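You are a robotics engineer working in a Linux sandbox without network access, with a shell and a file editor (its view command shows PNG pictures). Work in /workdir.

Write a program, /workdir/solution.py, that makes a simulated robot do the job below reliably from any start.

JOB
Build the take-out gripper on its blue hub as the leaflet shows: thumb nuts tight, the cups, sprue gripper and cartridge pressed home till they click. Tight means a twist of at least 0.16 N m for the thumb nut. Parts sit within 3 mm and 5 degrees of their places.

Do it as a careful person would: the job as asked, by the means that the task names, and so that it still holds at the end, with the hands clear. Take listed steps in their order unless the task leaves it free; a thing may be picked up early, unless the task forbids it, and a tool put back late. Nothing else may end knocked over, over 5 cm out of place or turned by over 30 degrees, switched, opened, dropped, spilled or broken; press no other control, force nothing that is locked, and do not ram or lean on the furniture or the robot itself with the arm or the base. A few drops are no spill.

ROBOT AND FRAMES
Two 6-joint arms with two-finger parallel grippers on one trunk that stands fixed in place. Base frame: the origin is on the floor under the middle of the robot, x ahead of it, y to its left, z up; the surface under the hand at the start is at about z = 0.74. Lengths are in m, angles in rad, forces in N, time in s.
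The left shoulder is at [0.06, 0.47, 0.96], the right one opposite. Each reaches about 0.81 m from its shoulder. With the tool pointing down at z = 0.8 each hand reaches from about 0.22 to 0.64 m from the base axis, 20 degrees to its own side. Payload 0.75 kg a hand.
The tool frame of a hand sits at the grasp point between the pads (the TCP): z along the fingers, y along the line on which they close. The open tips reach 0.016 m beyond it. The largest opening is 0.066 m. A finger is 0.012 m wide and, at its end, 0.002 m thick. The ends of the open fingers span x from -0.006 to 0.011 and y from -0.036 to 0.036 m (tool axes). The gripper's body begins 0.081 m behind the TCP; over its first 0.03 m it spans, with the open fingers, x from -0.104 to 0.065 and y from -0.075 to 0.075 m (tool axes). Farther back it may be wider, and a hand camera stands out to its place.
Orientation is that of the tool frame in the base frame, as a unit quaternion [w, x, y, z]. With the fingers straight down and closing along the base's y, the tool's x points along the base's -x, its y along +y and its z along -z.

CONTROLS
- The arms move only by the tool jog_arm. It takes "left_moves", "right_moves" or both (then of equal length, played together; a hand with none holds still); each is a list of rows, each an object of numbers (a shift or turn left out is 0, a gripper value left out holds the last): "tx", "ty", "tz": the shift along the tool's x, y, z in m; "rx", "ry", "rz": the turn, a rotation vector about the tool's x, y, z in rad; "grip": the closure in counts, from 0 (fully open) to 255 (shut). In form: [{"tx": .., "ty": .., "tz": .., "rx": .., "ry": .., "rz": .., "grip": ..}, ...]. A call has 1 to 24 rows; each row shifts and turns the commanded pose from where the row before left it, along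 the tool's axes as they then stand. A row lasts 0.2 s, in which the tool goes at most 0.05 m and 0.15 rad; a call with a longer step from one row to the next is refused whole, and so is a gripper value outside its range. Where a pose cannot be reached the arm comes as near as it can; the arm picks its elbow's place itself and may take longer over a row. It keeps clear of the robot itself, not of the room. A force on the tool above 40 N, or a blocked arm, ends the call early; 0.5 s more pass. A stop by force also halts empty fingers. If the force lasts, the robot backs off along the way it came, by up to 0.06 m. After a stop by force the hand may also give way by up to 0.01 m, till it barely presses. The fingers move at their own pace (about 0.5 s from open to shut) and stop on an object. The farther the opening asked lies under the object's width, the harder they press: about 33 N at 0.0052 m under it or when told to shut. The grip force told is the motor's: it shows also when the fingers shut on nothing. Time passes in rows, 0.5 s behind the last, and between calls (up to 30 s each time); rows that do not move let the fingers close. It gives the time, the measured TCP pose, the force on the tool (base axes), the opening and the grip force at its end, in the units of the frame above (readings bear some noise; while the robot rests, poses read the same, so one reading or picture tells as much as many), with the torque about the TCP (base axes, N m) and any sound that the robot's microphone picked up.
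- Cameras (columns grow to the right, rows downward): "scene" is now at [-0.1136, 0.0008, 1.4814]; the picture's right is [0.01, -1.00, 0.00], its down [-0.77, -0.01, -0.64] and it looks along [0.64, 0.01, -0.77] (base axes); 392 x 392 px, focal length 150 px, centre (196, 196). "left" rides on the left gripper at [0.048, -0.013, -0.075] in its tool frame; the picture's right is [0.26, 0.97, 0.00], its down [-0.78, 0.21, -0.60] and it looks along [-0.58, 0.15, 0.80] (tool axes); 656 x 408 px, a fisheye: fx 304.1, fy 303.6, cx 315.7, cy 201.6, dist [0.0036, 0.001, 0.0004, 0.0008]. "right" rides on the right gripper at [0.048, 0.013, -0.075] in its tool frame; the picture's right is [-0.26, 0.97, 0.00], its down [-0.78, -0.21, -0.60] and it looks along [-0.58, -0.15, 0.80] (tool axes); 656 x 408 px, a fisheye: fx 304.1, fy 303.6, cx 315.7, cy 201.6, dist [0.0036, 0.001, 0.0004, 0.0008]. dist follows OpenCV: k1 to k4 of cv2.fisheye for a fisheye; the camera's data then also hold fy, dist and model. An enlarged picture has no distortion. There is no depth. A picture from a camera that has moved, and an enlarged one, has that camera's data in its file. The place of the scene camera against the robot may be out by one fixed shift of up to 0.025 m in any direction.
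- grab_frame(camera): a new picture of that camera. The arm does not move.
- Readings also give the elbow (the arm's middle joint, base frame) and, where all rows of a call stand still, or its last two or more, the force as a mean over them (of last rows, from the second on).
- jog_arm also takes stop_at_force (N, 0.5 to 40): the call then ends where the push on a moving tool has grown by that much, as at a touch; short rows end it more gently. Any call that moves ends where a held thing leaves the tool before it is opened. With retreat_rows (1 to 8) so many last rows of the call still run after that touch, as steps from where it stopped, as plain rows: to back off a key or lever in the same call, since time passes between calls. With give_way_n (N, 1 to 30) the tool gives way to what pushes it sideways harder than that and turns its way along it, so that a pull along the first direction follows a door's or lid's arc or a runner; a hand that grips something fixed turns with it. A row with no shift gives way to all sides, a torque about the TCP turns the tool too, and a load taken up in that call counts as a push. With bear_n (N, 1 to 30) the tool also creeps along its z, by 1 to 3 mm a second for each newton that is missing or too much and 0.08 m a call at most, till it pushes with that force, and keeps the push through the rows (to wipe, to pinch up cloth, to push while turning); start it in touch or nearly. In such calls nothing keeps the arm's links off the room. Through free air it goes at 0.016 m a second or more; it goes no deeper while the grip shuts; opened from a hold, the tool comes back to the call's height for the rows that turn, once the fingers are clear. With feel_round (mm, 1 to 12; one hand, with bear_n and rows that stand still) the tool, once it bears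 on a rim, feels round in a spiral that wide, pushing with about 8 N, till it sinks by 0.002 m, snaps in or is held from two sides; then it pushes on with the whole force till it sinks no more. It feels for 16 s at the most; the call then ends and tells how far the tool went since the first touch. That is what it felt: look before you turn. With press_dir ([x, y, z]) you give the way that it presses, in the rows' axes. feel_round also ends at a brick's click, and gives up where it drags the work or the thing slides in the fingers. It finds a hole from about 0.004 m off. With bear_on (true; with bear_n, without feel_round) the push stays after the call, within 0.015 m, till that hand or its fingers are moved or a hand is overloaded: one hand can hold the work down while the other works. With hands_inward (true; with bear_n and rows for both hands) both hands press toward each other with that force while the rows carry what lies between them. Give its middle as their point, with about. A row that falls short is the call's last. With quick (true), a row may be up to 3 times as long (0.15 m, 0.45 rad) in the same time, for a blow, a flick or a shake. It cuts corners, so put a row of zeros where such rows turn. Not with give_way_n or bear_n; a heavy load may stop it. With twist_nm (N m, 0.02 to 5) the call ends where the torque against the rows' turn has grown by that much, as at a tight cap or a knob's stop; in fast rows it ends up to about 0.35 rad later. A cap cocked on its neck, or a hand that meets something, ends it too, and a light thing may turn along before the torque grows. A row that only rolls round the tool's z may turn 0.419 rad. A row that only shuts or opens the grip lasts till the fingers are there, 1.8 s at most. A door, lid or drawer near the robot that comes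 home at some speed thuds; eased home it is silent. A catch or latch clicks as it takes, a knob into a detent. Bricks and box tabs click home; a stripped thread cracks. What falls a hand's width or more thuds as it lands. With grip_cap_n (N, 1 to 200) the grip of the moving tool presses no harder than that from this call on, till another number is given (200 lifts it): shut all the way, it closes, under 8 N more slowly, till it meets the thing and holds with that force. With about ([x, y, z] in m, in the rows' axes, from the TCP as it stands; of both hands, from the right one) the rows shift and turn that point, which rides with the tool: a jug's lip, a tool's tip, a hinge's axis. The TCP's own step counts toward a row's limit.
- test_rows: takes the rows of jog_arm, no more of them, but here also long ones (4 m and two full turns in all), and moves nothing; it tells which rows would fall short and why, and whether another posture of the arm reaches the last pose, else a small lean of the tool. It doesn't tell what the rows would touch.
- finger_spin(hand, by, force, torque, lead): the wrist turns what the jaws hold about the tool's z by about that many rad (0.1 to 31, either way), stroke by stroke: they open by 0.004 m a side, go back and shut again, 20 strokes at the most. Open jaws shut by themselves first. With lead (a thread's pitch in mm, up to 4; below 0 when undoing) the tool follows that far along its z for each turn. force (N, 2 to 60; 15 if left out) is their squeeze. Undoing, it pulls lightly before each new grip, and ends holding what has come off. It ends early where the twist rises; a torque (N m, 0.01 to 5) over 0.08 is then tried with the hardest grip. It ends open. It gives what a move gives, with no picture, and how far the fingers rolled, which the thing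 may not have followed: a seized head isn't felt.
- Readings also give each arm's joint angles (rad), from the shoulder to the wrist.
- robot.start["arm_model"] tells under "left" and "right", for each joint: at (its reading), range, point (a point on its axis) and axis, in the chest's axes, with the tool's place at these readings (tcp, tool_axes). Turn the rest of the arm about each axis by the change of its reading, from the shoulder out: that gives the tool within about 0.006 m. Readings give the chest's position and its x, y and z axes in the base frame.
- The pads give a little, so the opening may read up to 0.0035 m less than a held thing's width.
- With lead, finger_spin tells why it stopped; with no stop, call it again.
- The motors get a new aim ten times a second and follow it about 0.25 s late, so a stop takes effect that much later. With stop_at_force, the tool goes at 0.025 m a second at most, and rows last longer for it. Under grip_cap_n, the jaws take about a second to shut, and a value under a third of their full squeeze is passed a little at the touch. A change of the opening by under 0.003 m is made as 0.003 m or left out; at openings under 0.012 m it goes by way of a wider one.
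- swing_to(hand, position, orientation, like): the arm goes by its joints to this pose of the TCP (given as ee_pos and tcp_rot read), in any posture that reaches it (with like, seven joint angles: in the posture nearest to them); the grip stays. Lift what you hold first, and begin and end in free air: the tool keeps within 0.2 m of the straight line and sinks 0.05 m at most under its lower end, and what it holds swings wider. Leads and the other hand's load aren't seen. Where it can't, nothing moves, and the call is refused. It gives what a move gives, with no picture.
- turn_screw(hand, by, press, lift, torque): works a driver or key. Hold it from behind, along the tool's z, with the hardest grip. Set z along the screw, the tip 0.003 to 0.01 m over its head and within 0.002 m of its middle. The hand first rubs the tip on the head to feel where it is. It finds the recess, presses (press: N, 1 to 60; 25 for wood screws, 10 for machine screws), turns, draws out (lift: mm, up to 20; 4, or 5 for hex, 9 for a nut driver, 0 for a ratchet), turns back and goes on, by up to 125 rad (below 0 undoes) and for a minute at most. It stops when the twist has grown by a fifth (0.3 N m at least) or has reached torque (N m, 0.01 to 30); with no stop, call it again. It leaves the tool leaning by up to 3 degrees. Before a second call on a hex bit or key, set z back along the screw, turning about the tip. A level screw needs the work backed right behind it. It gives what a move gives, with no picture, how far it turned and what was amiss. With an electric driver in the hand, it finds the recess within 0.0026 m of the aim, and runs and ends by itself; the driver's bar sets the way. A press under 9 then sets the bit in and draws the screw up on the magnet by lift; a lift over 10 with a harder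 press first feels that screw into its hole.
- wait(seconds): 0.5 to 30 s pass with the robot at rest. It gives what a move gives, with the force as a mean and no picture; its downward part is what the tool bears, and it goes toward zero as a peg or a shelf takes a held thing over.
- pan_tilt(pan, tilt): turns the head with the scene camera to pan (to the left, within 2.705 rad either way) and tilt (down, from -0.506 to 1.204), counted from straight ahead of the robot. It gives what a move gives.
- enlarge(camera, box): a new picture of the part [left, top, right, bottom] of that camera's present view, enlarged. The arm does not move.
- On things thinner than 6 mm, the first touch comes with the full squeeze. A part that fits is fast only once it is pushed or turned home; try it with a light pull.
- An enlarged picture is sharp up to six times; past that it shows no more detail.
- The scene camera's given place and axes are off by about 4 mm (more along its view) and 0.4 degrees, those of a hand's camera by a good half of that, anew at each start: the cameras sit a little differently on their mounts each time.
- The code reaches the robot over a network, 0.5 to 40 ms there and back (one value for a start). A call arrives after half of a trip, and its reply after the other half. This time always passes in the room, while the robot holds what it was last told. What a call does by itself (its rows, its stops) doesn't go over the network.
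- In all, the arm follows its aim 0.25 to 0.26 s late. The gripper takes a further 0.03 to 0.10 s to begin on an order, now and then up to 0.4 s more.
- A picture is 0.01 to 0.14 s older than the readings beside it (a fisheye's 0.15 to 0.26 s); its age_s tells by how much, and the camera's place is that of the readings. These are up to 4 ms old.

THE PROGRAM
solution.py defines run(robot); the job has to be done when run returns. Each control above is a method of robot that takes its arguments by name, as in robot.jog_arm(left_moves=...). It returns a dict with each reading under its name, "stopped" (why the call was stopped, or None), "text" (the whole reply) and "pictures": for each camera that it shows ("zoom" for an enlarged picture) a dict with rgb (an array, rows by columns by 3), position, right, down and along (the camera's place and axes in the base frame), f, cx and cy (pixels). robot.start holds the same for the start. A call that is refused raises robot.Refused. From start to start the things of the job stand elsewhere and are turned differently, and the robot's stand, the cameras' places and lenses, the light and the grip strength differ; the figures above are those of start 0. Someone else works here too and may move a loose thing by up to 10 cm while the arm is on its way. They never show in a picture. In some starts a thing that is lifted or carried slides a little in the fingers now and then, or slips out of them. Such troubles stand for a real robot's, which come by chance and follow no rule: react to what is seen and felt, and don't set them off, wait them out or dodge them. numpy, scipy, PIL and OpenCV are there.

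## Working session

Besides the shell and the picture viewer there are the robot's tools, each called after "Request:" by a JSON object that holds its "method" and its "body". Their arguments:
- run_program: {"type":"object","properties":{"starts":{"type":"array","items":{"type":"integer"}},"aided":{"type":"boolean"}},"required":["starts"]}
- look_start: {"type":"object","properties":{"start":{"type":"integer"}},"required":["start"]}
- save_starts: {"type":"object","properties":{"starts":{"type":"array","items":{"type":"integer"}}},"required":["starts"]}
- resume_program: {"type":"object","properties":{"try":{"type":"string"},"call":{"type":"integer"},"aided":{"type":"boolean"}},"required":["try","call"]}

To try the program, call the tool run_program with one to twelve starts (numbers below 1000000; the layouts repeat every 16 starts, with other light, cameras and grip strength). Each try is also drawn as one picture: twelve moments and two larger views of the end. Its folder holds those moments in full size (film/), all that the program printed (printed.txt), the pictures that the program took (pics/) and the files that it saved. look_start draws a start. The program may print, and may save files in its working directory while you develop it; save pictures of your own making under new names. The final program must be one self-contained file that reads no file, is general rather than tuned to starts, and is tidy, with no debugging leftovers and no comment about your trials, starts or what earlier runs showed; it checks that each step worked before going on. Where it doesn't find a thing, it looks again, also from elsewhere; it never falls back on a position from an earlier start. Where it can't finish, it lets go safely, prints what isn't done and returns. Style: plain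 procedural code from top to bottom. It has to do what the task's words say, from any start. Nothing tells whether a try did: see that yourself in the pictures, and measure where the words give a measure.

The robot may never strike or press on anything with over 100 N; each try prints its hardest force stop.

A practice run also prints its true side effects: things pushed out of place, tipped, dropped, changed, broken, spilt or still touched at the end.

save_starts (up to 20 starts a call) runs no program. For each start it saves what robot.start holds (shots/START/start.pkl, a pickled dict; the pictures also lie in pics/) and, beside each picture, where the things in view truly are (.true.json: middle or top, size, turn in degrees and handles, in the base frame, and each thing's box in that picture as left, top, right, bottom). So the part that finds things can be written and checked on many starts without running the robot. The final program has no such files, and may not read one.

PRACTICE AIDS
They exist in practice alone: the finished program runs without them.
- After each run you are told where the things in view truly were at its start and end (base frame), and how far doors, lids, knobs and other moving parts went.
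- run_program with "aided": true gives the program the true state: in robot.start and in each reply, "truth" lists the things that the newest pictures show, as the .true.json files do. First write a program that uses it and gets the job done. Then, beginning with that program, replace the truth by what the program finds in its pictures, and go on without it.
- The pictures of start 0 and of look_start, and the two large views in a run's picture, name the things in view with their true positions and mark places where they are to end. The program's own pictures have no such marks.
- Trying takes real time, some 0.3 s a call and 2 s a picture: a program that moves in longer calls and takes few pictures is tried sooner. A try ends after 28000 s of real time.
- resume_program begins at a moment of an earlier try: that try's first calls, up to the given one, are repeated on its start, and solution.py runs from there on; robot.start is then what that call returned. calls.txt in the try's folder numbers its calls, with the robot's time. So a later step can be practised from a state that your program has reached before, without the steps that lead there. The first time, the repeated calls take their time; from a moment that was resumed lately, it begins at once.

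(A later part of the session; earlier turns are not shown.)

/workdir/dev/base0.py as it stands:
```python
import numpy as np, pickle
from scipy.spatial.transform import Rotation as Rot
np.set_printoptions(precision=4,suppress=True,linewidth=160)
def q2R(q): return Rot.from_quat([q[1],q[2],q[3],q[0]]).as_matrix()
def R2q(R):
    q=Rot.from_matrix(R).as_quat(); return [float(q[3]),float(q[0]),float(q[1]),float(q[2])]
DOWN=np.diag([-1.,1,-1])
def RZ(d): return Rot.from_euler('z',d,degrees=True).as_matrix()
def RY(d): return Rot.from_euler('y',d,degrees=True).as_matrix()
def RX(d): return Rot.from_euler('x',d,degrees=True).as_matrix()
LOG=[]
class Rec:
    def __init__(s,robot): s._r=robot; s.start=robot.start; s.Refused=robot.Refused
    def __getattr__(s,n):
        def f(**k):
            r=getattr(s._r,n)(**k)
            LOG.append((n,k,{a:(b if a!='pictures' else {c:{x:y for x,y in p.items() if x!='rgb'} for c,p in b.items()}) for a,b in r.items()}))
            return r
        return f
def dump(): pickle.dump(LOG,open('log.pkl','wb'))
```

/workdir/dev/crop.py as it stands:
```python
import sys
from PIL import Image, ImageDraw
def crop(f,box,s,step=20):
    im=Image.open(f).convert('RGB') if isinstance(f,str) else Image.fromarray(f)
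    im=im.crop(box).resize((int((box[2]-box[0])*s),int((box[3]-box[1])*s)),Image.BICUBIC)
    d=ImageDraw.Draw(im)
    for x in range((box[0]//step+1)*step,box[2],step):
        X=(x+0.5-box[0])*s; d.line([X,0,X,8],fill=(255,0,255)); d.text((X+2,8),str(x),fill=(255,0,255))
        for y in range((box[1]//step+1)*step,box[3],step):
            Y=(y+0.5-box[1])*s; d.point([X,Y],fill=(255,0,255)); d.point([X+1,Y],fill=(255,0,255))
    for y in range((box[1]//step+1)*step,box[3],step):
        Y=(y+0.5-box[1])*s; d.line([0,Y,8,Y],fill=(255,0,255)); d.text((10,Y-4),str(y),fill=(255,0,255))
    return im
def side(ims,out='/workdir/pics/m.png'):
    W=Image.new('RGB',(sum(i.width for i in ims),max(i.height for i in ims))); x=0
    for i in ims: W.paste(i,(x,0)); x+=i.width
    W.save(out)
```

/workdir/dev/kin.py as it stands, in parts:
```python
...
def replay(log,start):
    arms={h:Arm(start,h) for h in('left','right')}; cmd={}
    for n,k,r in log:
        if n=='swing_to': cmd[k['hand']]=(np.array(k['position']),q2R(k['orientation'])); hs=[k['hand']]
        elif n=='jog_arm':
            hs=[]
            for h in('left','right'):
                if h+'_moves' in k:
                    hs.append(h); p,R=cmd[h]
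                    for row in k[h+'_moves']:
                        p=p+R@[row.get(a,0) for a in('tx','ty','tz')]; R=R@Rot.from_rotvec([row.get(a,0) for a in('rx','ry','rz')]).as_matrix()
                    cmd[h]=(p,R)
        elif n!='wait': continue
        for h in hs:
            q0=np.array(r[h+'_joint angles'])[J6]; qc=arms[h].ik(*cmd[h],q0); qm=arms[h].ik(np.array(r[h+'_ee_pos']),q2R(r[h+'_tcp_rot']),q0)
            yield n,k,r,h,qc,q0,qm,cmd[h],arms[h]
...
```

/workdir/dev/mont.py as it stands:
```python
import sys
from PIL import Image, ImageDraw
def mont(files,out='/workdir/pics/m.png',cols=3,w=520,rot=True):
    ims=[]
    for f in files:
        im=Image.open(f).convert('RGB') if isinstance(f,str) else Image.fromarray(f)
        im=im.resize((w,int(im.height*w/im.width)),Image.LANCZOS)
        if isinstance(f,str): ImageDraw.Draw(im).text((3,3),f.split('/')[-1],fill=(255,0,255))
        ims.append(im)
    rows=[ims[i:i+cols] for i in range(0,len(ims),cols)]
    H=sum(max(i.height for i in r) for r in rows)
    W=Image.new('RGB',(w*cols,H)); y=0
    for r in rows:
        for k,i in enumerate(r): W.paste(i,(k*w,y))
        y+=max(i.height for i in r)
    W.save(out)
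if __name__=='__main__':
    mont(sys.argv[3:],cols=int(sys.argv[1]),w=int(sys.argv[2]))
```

View /workdir/pics/m.png

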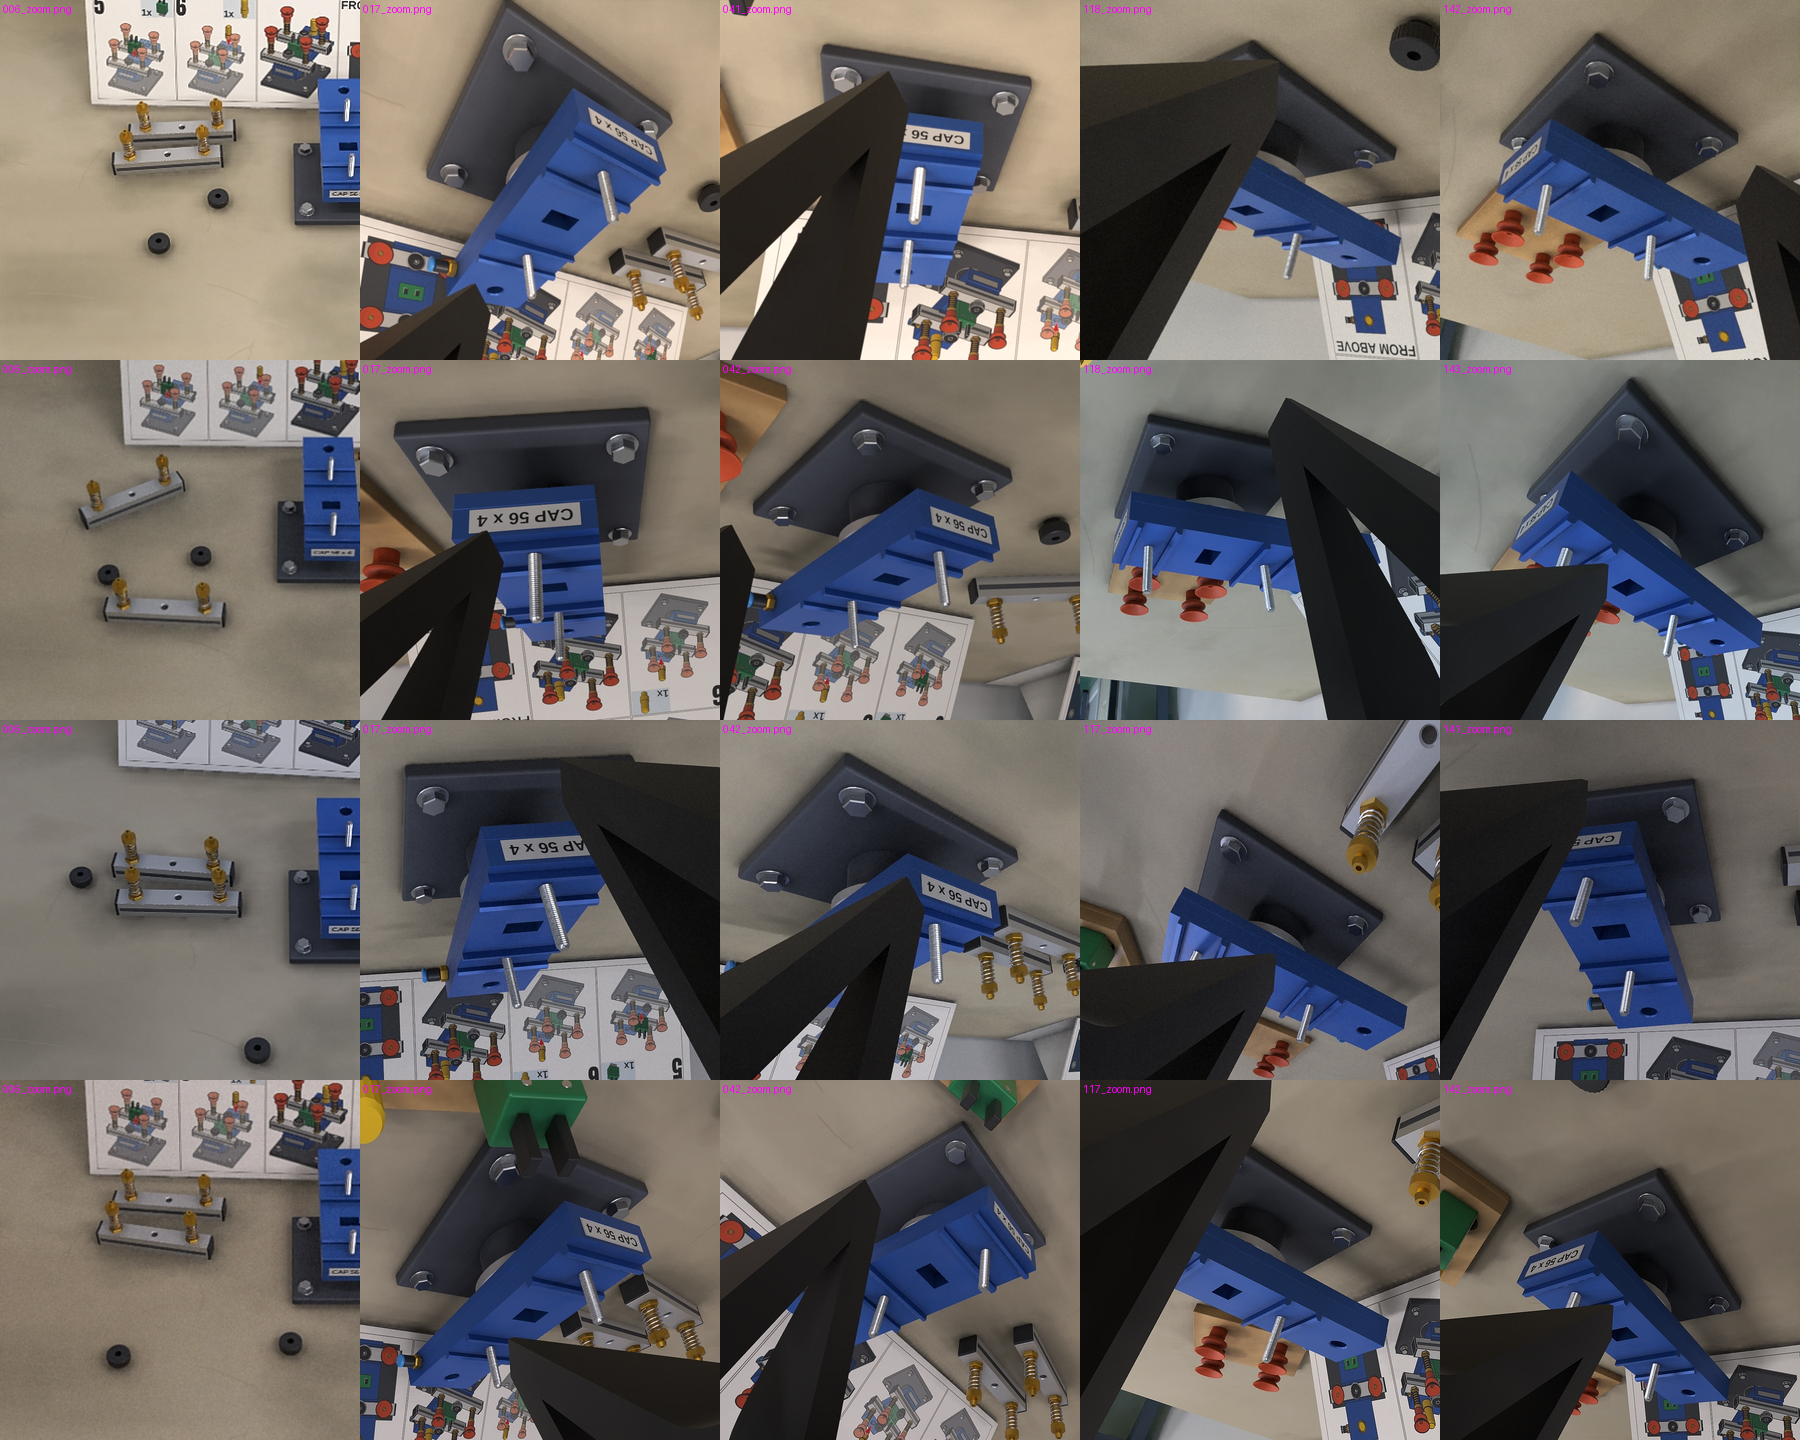

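```bash
cd /workdir; cat >> dev/base0.py <<'EOF'
def toolR(az,tilt):
    return RZ(az)@RY(-tilt)@DOWN
CAM={'left':(np.array([0.048,-0.013,-0.075]),np.array([[0.26,0.97,0],[-0.78,0.21,-0.6],[-0.58,0.15,0.8]]).T),'right':(np.array([0.048,0.013,-0.075]),np.array([[-0.26,0.97,0],[-0.78,-0.21,-0.6],[-0.58,-0.15,0.8]]).T)}
def fish(h,p,R,X):
    q=(X-(p+R@CAM[h][0]))@(R@CAM[h][1]); r=np.hypot(q[:,0],q[:,1]); th=np.arctan2(r,q[:,2])
    return np.c_[315.7+304*th*q[:,0]/r,201.6+304*th*q[:,1]/r]
EOF
cat dev/base0.py > solution.py; cat >> solution.py <<'EOF'
def run(robot):
    robot=Rec(robot)
    robot.swing_to(hand='left',position=[0.3,0.3,1.05],orientation=R2q(DOWN))
    robot.swing_to(hand='right',position=[0.3,-0.4,1.0],orientation=R2q(DOWN))
    for g in (0,90,160,200,255,0):
        r=robot.jog_arm(left_moves=[{'grip':g}],right_moves=[{'grip':g}])
        r=robot.wait(seconds=1)
        print(g,r['left_gripper_width'],r['right_gripper_width'],r['left_finger_force'],r['right_finger_force'])
        for h in('left','right'):
            robot.grab_frame(camera=h)
            robot.enlarge(camera=h,box=[165,30,465,330])
    robot.jog_arm(right_moves=[{'grip':160}])
    for az in (0,90,45,135,-45):
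        try:
            robot.swing_to(hand='right',position=[0.33,-0.15,0.93],orientation=R2q(toolR(az,0)))
            robot.swing_to(hand='left',position=[0.33,0.08,1.0],orientation=R2q(toolR(-80,55)))
        except robot.Refused as e: print(az,e); continue
        robot.wait(seconds=1)
        robot.enlarge(camera='left',box=[165,50,465,350])
    dump()
EOF
```

```text
(no output)
```

Request:
{"method": "run_program", "body": {"starts": [0], "aided": true}}

```text
start 0: the program ran to its end; ended at 42 s after 59 calls; force stops 0; side effects: none; picture: runs/006_start0/film.png
truly, at the start (base frame, m): cup rail middle [0.547, 0.144, 0.771], turned -85.0 degrees; cup rail middle [0.592, 0.13, 0.771], turned -87.0 degrees; thumb nut middle [0.424, 0.143, 0.747], turned -73.0 degrees; suction cup middle [0.513, -0.211, 0.763], turned -86.0 degrees; suction cup middle [0.518, -0.275, 0.763], turned -86.0 degrees; thumb nut middle [0.487, 0.082, 0.747], turned -64.0 degrees; suction cup middle [0.577, -0.207, 0.763], turned -86.0 degrees; suction cup middle [0.581, -0.271, 0.763], turned -86.0 degrees; sprue gripper middle [0.375, -0.142, 0.78], turned -89.0 degrees; vacuum cartridge middle [0.376, -0.21, 0.771], turned -89.0 degrees; parts block middle [0.376, -0.176, 0.749], turned -89.0 degrees; peg board middle [0.547, -0.241, 0.748], turned -86.0 degrees
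truly, at the end (base frame, m): cup rail middle [0.547, 0.144, 0.771], turned -85.0 degrees; cup rail middle [0.592, 0.13, 0.771], turned -87.0 degrees; suction cup middle [0.513, -0.211, 0.763], turned -86.0 degrees; suction cup middle [0.518, -0.275, 0.763], turned -86.0 degrees; thumb nut middle [0.487, 0.082, 0.747], turned -64.0 degrees; suction cup middle [0.577, -0.207, 0.763], turned -86.0 degrees; suction cup middle [0.581, -0.271, 0.763], turned -86.0 degrees; sprue gripper middle [0.375, -0.142, 0.78], turned -89.0 degrees; vacuum cartridge middle [0.376, -0.21, 0.771], turned -89.0 degrees; parts block middle [0.376, -0.176, 0.749], turned -89.0 degrees; peg board middle [0.547, -0.241, 0.748], turned -86.0 degrees; gripper leaflet middle [0.738, 0.037, 0.873], turned -92.0 degrees
0 0.066 0.066 0.0 0.2
90 0.0429 0.0429 0.1 0.1
160 0.0251 0.0251 0.0 0.1
200 0.0141 0.0141 0.0 0.2
255 0.0 0.0 25.7 25.5
0 0.0656 0.0658 0.1 0.1
```

```bash
cd /workdir; R=$(ls -d runs/* | tail -1); echo $R; cat $R/printed.txt; L=($(ls $R/pics/*zoom.png)); M=($(ls $R/pics/*right.png)); python3 dev/mont.py 3 620 ${L[@]:12} ${L[9]} ${M[1]} ${M[3]} ${M[5]}
```

```text
runs/006_start0
0 0.066 0.066 0.0 0.2
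90 0.0429 0.0429 0.1 0.1
160 0.0251 0.0251 0.0 0.1
200 0.0141 0.0141 0.0 0.2
255 0.0 0.0 25.7 25.5
0 0.0656 0.0658 0.1 0.1
```

View /workdir/pics/m.png

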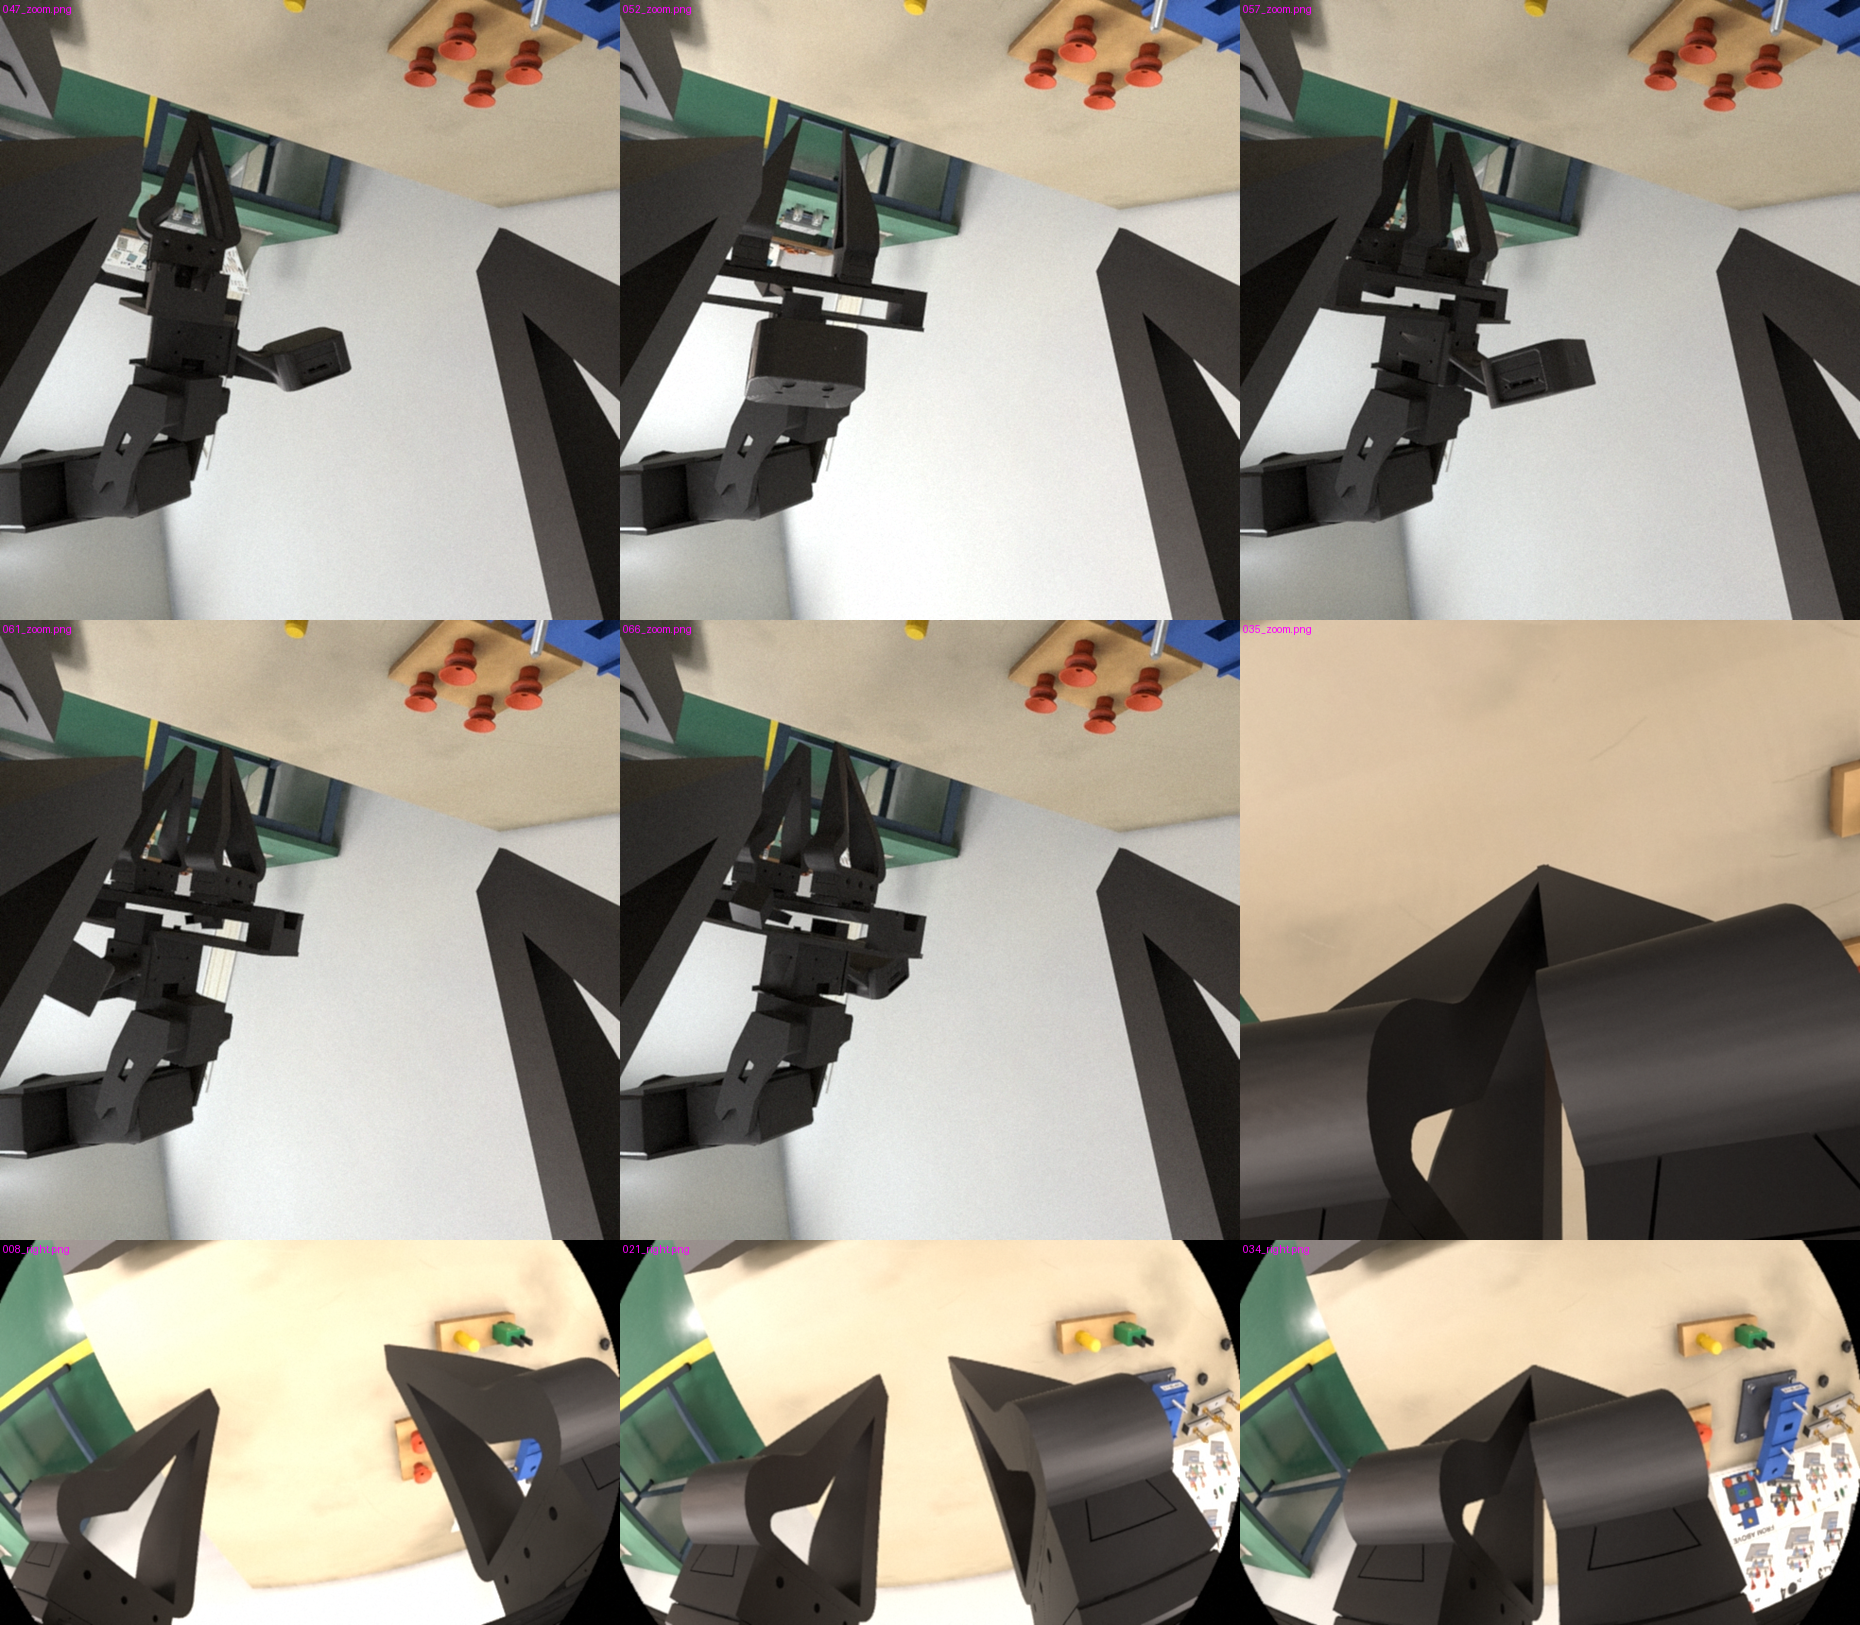

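```bash
cd /workdir; R=runs/006_start0; L=($(ls $R/pics/*zoom.png)); python3 -c "
import sys; sys.path.insert(0,'dev')
from crop import *
import numpy as np
def g(f):
    a=np.array(Image.open(f).convert('RGB')).astype(float); return (255*(a/255)**0.55).astype(np.uint8)
side([crop(g('${L[1]}'),(0,150,656,656),1.45,50),crop(g('${L[3]}'),(0,150,656,656),1.45,50)],'pics/a.png')
side([crop(g('${L[5]}'),(0,150,656,656),1.45,50),crop(g('$R/pics/008_right.png'),(0,0,656,408),1.45,50)],'pics/b.png')
a=Image.open('pics/a.png');b=Image.open('pics/b.png');W=Image.new('RGB',(a.width,a.height*2));W.paste(a,(0,0));W.paste(b,(0,a.height));W.save('pics/m.png');print(a.size)
"; echo ${L[1]} ${L[3]} ${L[5]}
```

```text
(1902, 733)
runs/006_start0/pics/009_zoom.png runs/006_start0/pics/015_zoom.png runs/006_start0/pics/022_zoom.png
```

View /workdir/pics/m.png

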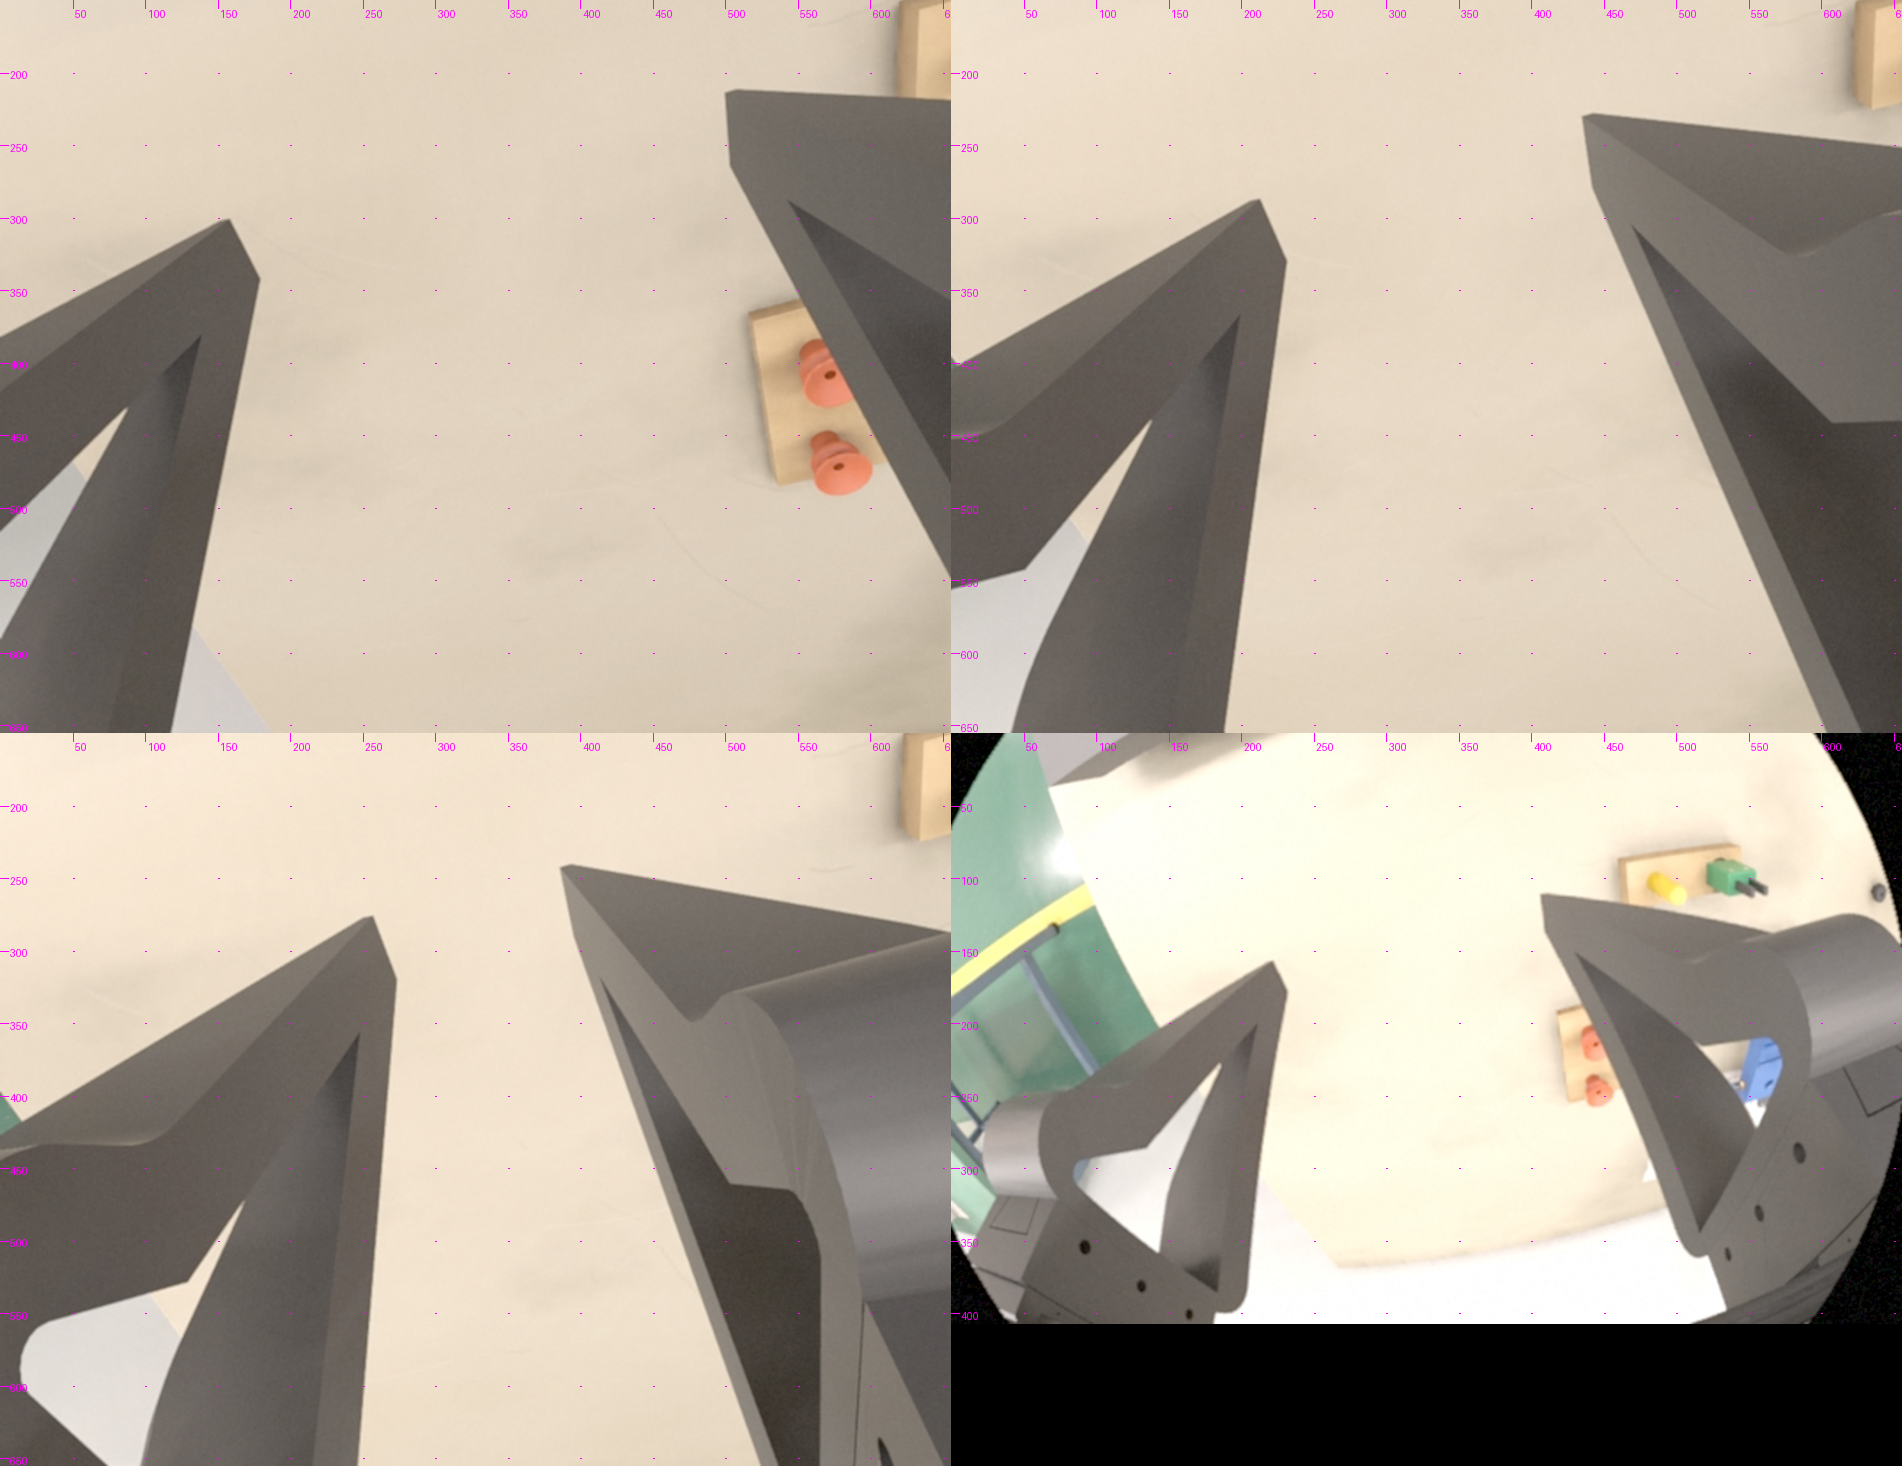

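```bash
cd /workdir; cat > dev/data.py <<'EOF'
import pickle, glob, json, numpy as np, cv2
def load(run):
    """calls with pictures attached"""
    log=pickle.load(open(run+'/log.pkl','rb')); files=sorted((f for f in glob.glob(run+'/pics/*.png') if '/000_' not in f),key=lambda f:int(f.split('/')[-1].split('_')[0])); k=0; last=None; out=[]
    for n,a,r in log:
        if 'left_ee_pos' in r: last=r
        for c,p in r.get('pictures',{}).items():
            p=dict(p); p['file']=files[k]; k+=1; p['cam']=a.get('camera'); p['read']=last; p['zoom']=c=='zoom'; p['truth']=r.get('truth'); out.append(p)
    return log,out
def rgb(p): return cv2.imread(p['file'])[...,::-1].copy()
EOF
cat > dev/finger.py <<'EOF'
import sys; sys.path.insert(0,'dev')
from data import *; from kin import *
from scipy.optimize import least_squares
log,P=load('runs/006_start0')
print([k for k in log[6][2]])
Z=[p for p in P if p['zoom'] and p['cam']=='right'][:3]
for p in P[:4]:
    h=p['cam']; r=p['read']; R=q2R(r[h+'_tcp_rot']); print(h,R.T@(p['position']-r[h+'_ee_pos']),(R.T@np.array([p['right'],p['down'],p['along']]).T).T.ravel())
obs=[({'A':(230,219),'B':(260,279),'C':(201,335)},{'A':(725,93),'a':(737,89),'B':(730,165),'C':(787,199)},0,0),
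({'A':(1260,199),'B':(1287,261),'C':(1241,314),'D':(1025,569),'E':(995,430)},{'A':(1582,116),'a':(1593,113),'B':(1592,187),'C':(1632,225),'D':(1833,423),'E':(1790,253)},951,0),
({'A':(373,916),'B':(397,979),'C':(360,1033),'D':(188,1282),'E':(150,1140)},{'A':(560,867),'a':(571,864),'B':(574,937),'C':(600,977),'D':(731,1183),'E':(695,1020)},0,733)]
K='AaBCDE'
def res(v):
    X=v[:18].reshape(6,3); out=[]
    for p,(l,r_,ox,oy),w in zip(Z,obs,(0.066,0.0429,0.0251)):
        r=p['read']; R=q2R(r['right_tcp_rot']); c=R.T@(p['position']-r['right_ee_pos'])+[0,v[18],0]; Rc=Rot.from_rotvec(v[19:22]).as_matrix()@R.T@np.array([p['right'],p['down'],p['along']]).T
        for sg,o in((-1,l),(1,r_)):
            for n,(u,vv) in o.items():
                x=X[K.index(n)]; q=(np.array([x[0],sg*(x[1]+w/2),x[2]])-c)@Rc
                out+=[p['cx']+p['f']*q[0]/q[2]-((u-ox)/1.45-.5),p['cy']+p['f']*q[1]/q[2]-((vv-oy)/1.45+149.5)]
    return np.r_[out,v[19:22]/0.004]
s=least_squares(res,np.zeros(22)); print(s.x[:18].reshape(6,3)*1000,s.x[18:],np.round(s.fun,1))
EOF
python3 dev/finger.py
```

```text
['stopped', 'text', 'taken', 'truth', 'pictures']
left [ 0.048  -0.0128 -0.0759] [ 0.2571  0.9664 -0.0008 -0.7748  0.2056 -0.5979 -0.5776  0.1545  0.8016]
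left [ 0.048  -0.0128 -0.0759] [ 0.2571  0.9664 -0.0008 -0.7748  0.2056 -0.5979 -0.5776  0.1545  0.8016]
right [ 0.0473  0.0128 -0.0752] [-0.2561  0.9666 -0.0004 -0.7758 -0.2058 -0.5964 -0.5766 -0.1525  0.8026]
right [ 0.0473  0.0128 -0.0752] [-0.2562  0.9666 -0.0004 -0.7758 -0.2058 -0.5964 -0.5766 -0.1525  0.8027]
[[  7.8635   0.0651  19.1215]
 [  8.3075   1.391   18.2166]
 [ -1.631   -0.158   18.3621]
 [  1.5887   1.8668   1.4106]
 [  9.1986   6.5675 -39.8883]
 [ 18.0969   6.3181 -34.1867]] [0.0003 0.0044 0.     0.0077] [-0.2  0.9 -0.2  0.7  0.4  1.  -0.5  0.5 -0.   0.6  0.   1.3 -0.2  1.6  0.3 -0.6  0.4 -0.7 -0.2  0.3  1.3  0.8 -1.  -0.5 -0.  -0.4  0.2 -0.8  0.1 -0.6 -0.4 -1.  -1.
 -0.8  2.4  0.7 -0.5 -0.4 -0.2 -0.2 -0.7 -1.  -1.7  0.5  1.9 -1.3  0.3  0.2 -0.2  0.1 -0.2 -0.6  0.1 -0.7  0.3 -0.  -1.2  0.4  1.1  0.   1.9]
```

```bash
cd /workdir; cat > dev/mount.py <<'EOF'
import sys; sys.path.insert(0,'dev')
from kin import *
import cv2
for s in range(10):
    d=pickle.load(open(f'shots/{s}/start.pkl','rb'))
    for h in('right',):
        p=d['pictures'][h]; R=q2R(d[h+'_tcp_rot']); Rc=R.T@np.array([p['right'],p['down'],p['along']]).T
        if s==0: R0=Rc
        g=p['rgb'].astype(float).mean(2)
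        def tip(x0,x1,y0,y1,sg):
            m=g[y0:y1,x0:x1]<0.5*np.percentile(g[y0:y1,x0:x1],80)+15; v,u=np.nonzero(m); i=np.argmin(v+sg*0.5*u); return u[i]+x0,v[i]+y0
        print(s,h,np.round(R.T@(p['position']-d[h+'_ee_pos'])*1000,1),np.round(np.degrees(Rot.from_matrix(Rc@R0.T).as_rotvec()),2),p['f'],p['fy'],p['cx'],p['cy'],p['dist'],tip(190,260,130,200,-1), d['pictures']['scene']['f'])
EOF
python3 dev/mount.py
```

```text
0 right [ 47.2  13.1 -75.3] [ 0. -0. -0.] 304.1 303.6 315.7 201.6 [0.0036 0.001  0.0004 0.0008] (np.int64(222), np.int64(158)) 149.9
1 right [ 48.1  12.9 -75.2] [ 0.04 -0.07 -0.03] 304.1 303.6 315.7 201.6 [0.0036 0.001  0.0004 0.0008] (np.int64(214), np.int64(159)) 149.6
2 right [ 47.3  11.8 -75.4] [ 0.06  0.   -0.09] 304.1 303.6 315.7 201.6 [0.0036 0.001  0.0004 0.0008] (np.int64(217), np.int64(161)) 166.2
3 right [ 47.2  12.2 -75.5] [-0.01  0.07 -0.03] 304.1 303.6 315.7 201.6 [0.0036 0.001  0.0004 0.0008] (np.int64(218), np.int64(170)) 157.7
4 right [ 47.9  11.6 -75.2] [ 0.03 -0.03 -0.02] 304.1 303.6 315.7 201.6 [0.0036 0.001  0.0004 0.0008] (np.int64(219), np.int64(164)) 154.8
5 right [ 48.5  12.5 -75.3] [ 0.01  0.11 -0.03] 304.1 303.6 315.7 201.6 [0.0036 0.001  0.0004 0.0008] (np.int64(227), np.int64(163)) 180.3
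6 right [ 47.   12.1 -75.1] [-0.04  0.08  0.02] 304.1 303.6 315.7 201.6 [0.0036 0.001  0.0004 0.0008] (np.int64(222), np.int64(159)) 159.9
7 right [ 47.5  12.  -75.4] [-0.07  0.04 -0.02] 304.1 303.6 315.7 201.6 [0.0036 0.001  0.0004 0.0008] (np.int64(258), np.int64(174)) 175.7
8 right [ 47.8  13.2 -75.2] [ 0.11  0.03 -0.06] 304.1 303.6 315.7 201.6 [0.0036 0.001  0.0004 0.0008] (np.int64(259), np.int64(141)) 202.9
9 right [ 48.6  13.3 -75.3] [-0.03  0.    0.03] 304.1 303.6 315.7 201.6 [0.0036 0.001  0.0004 0.0008] (np.int64(219), np.int64(168)) 172.1
```

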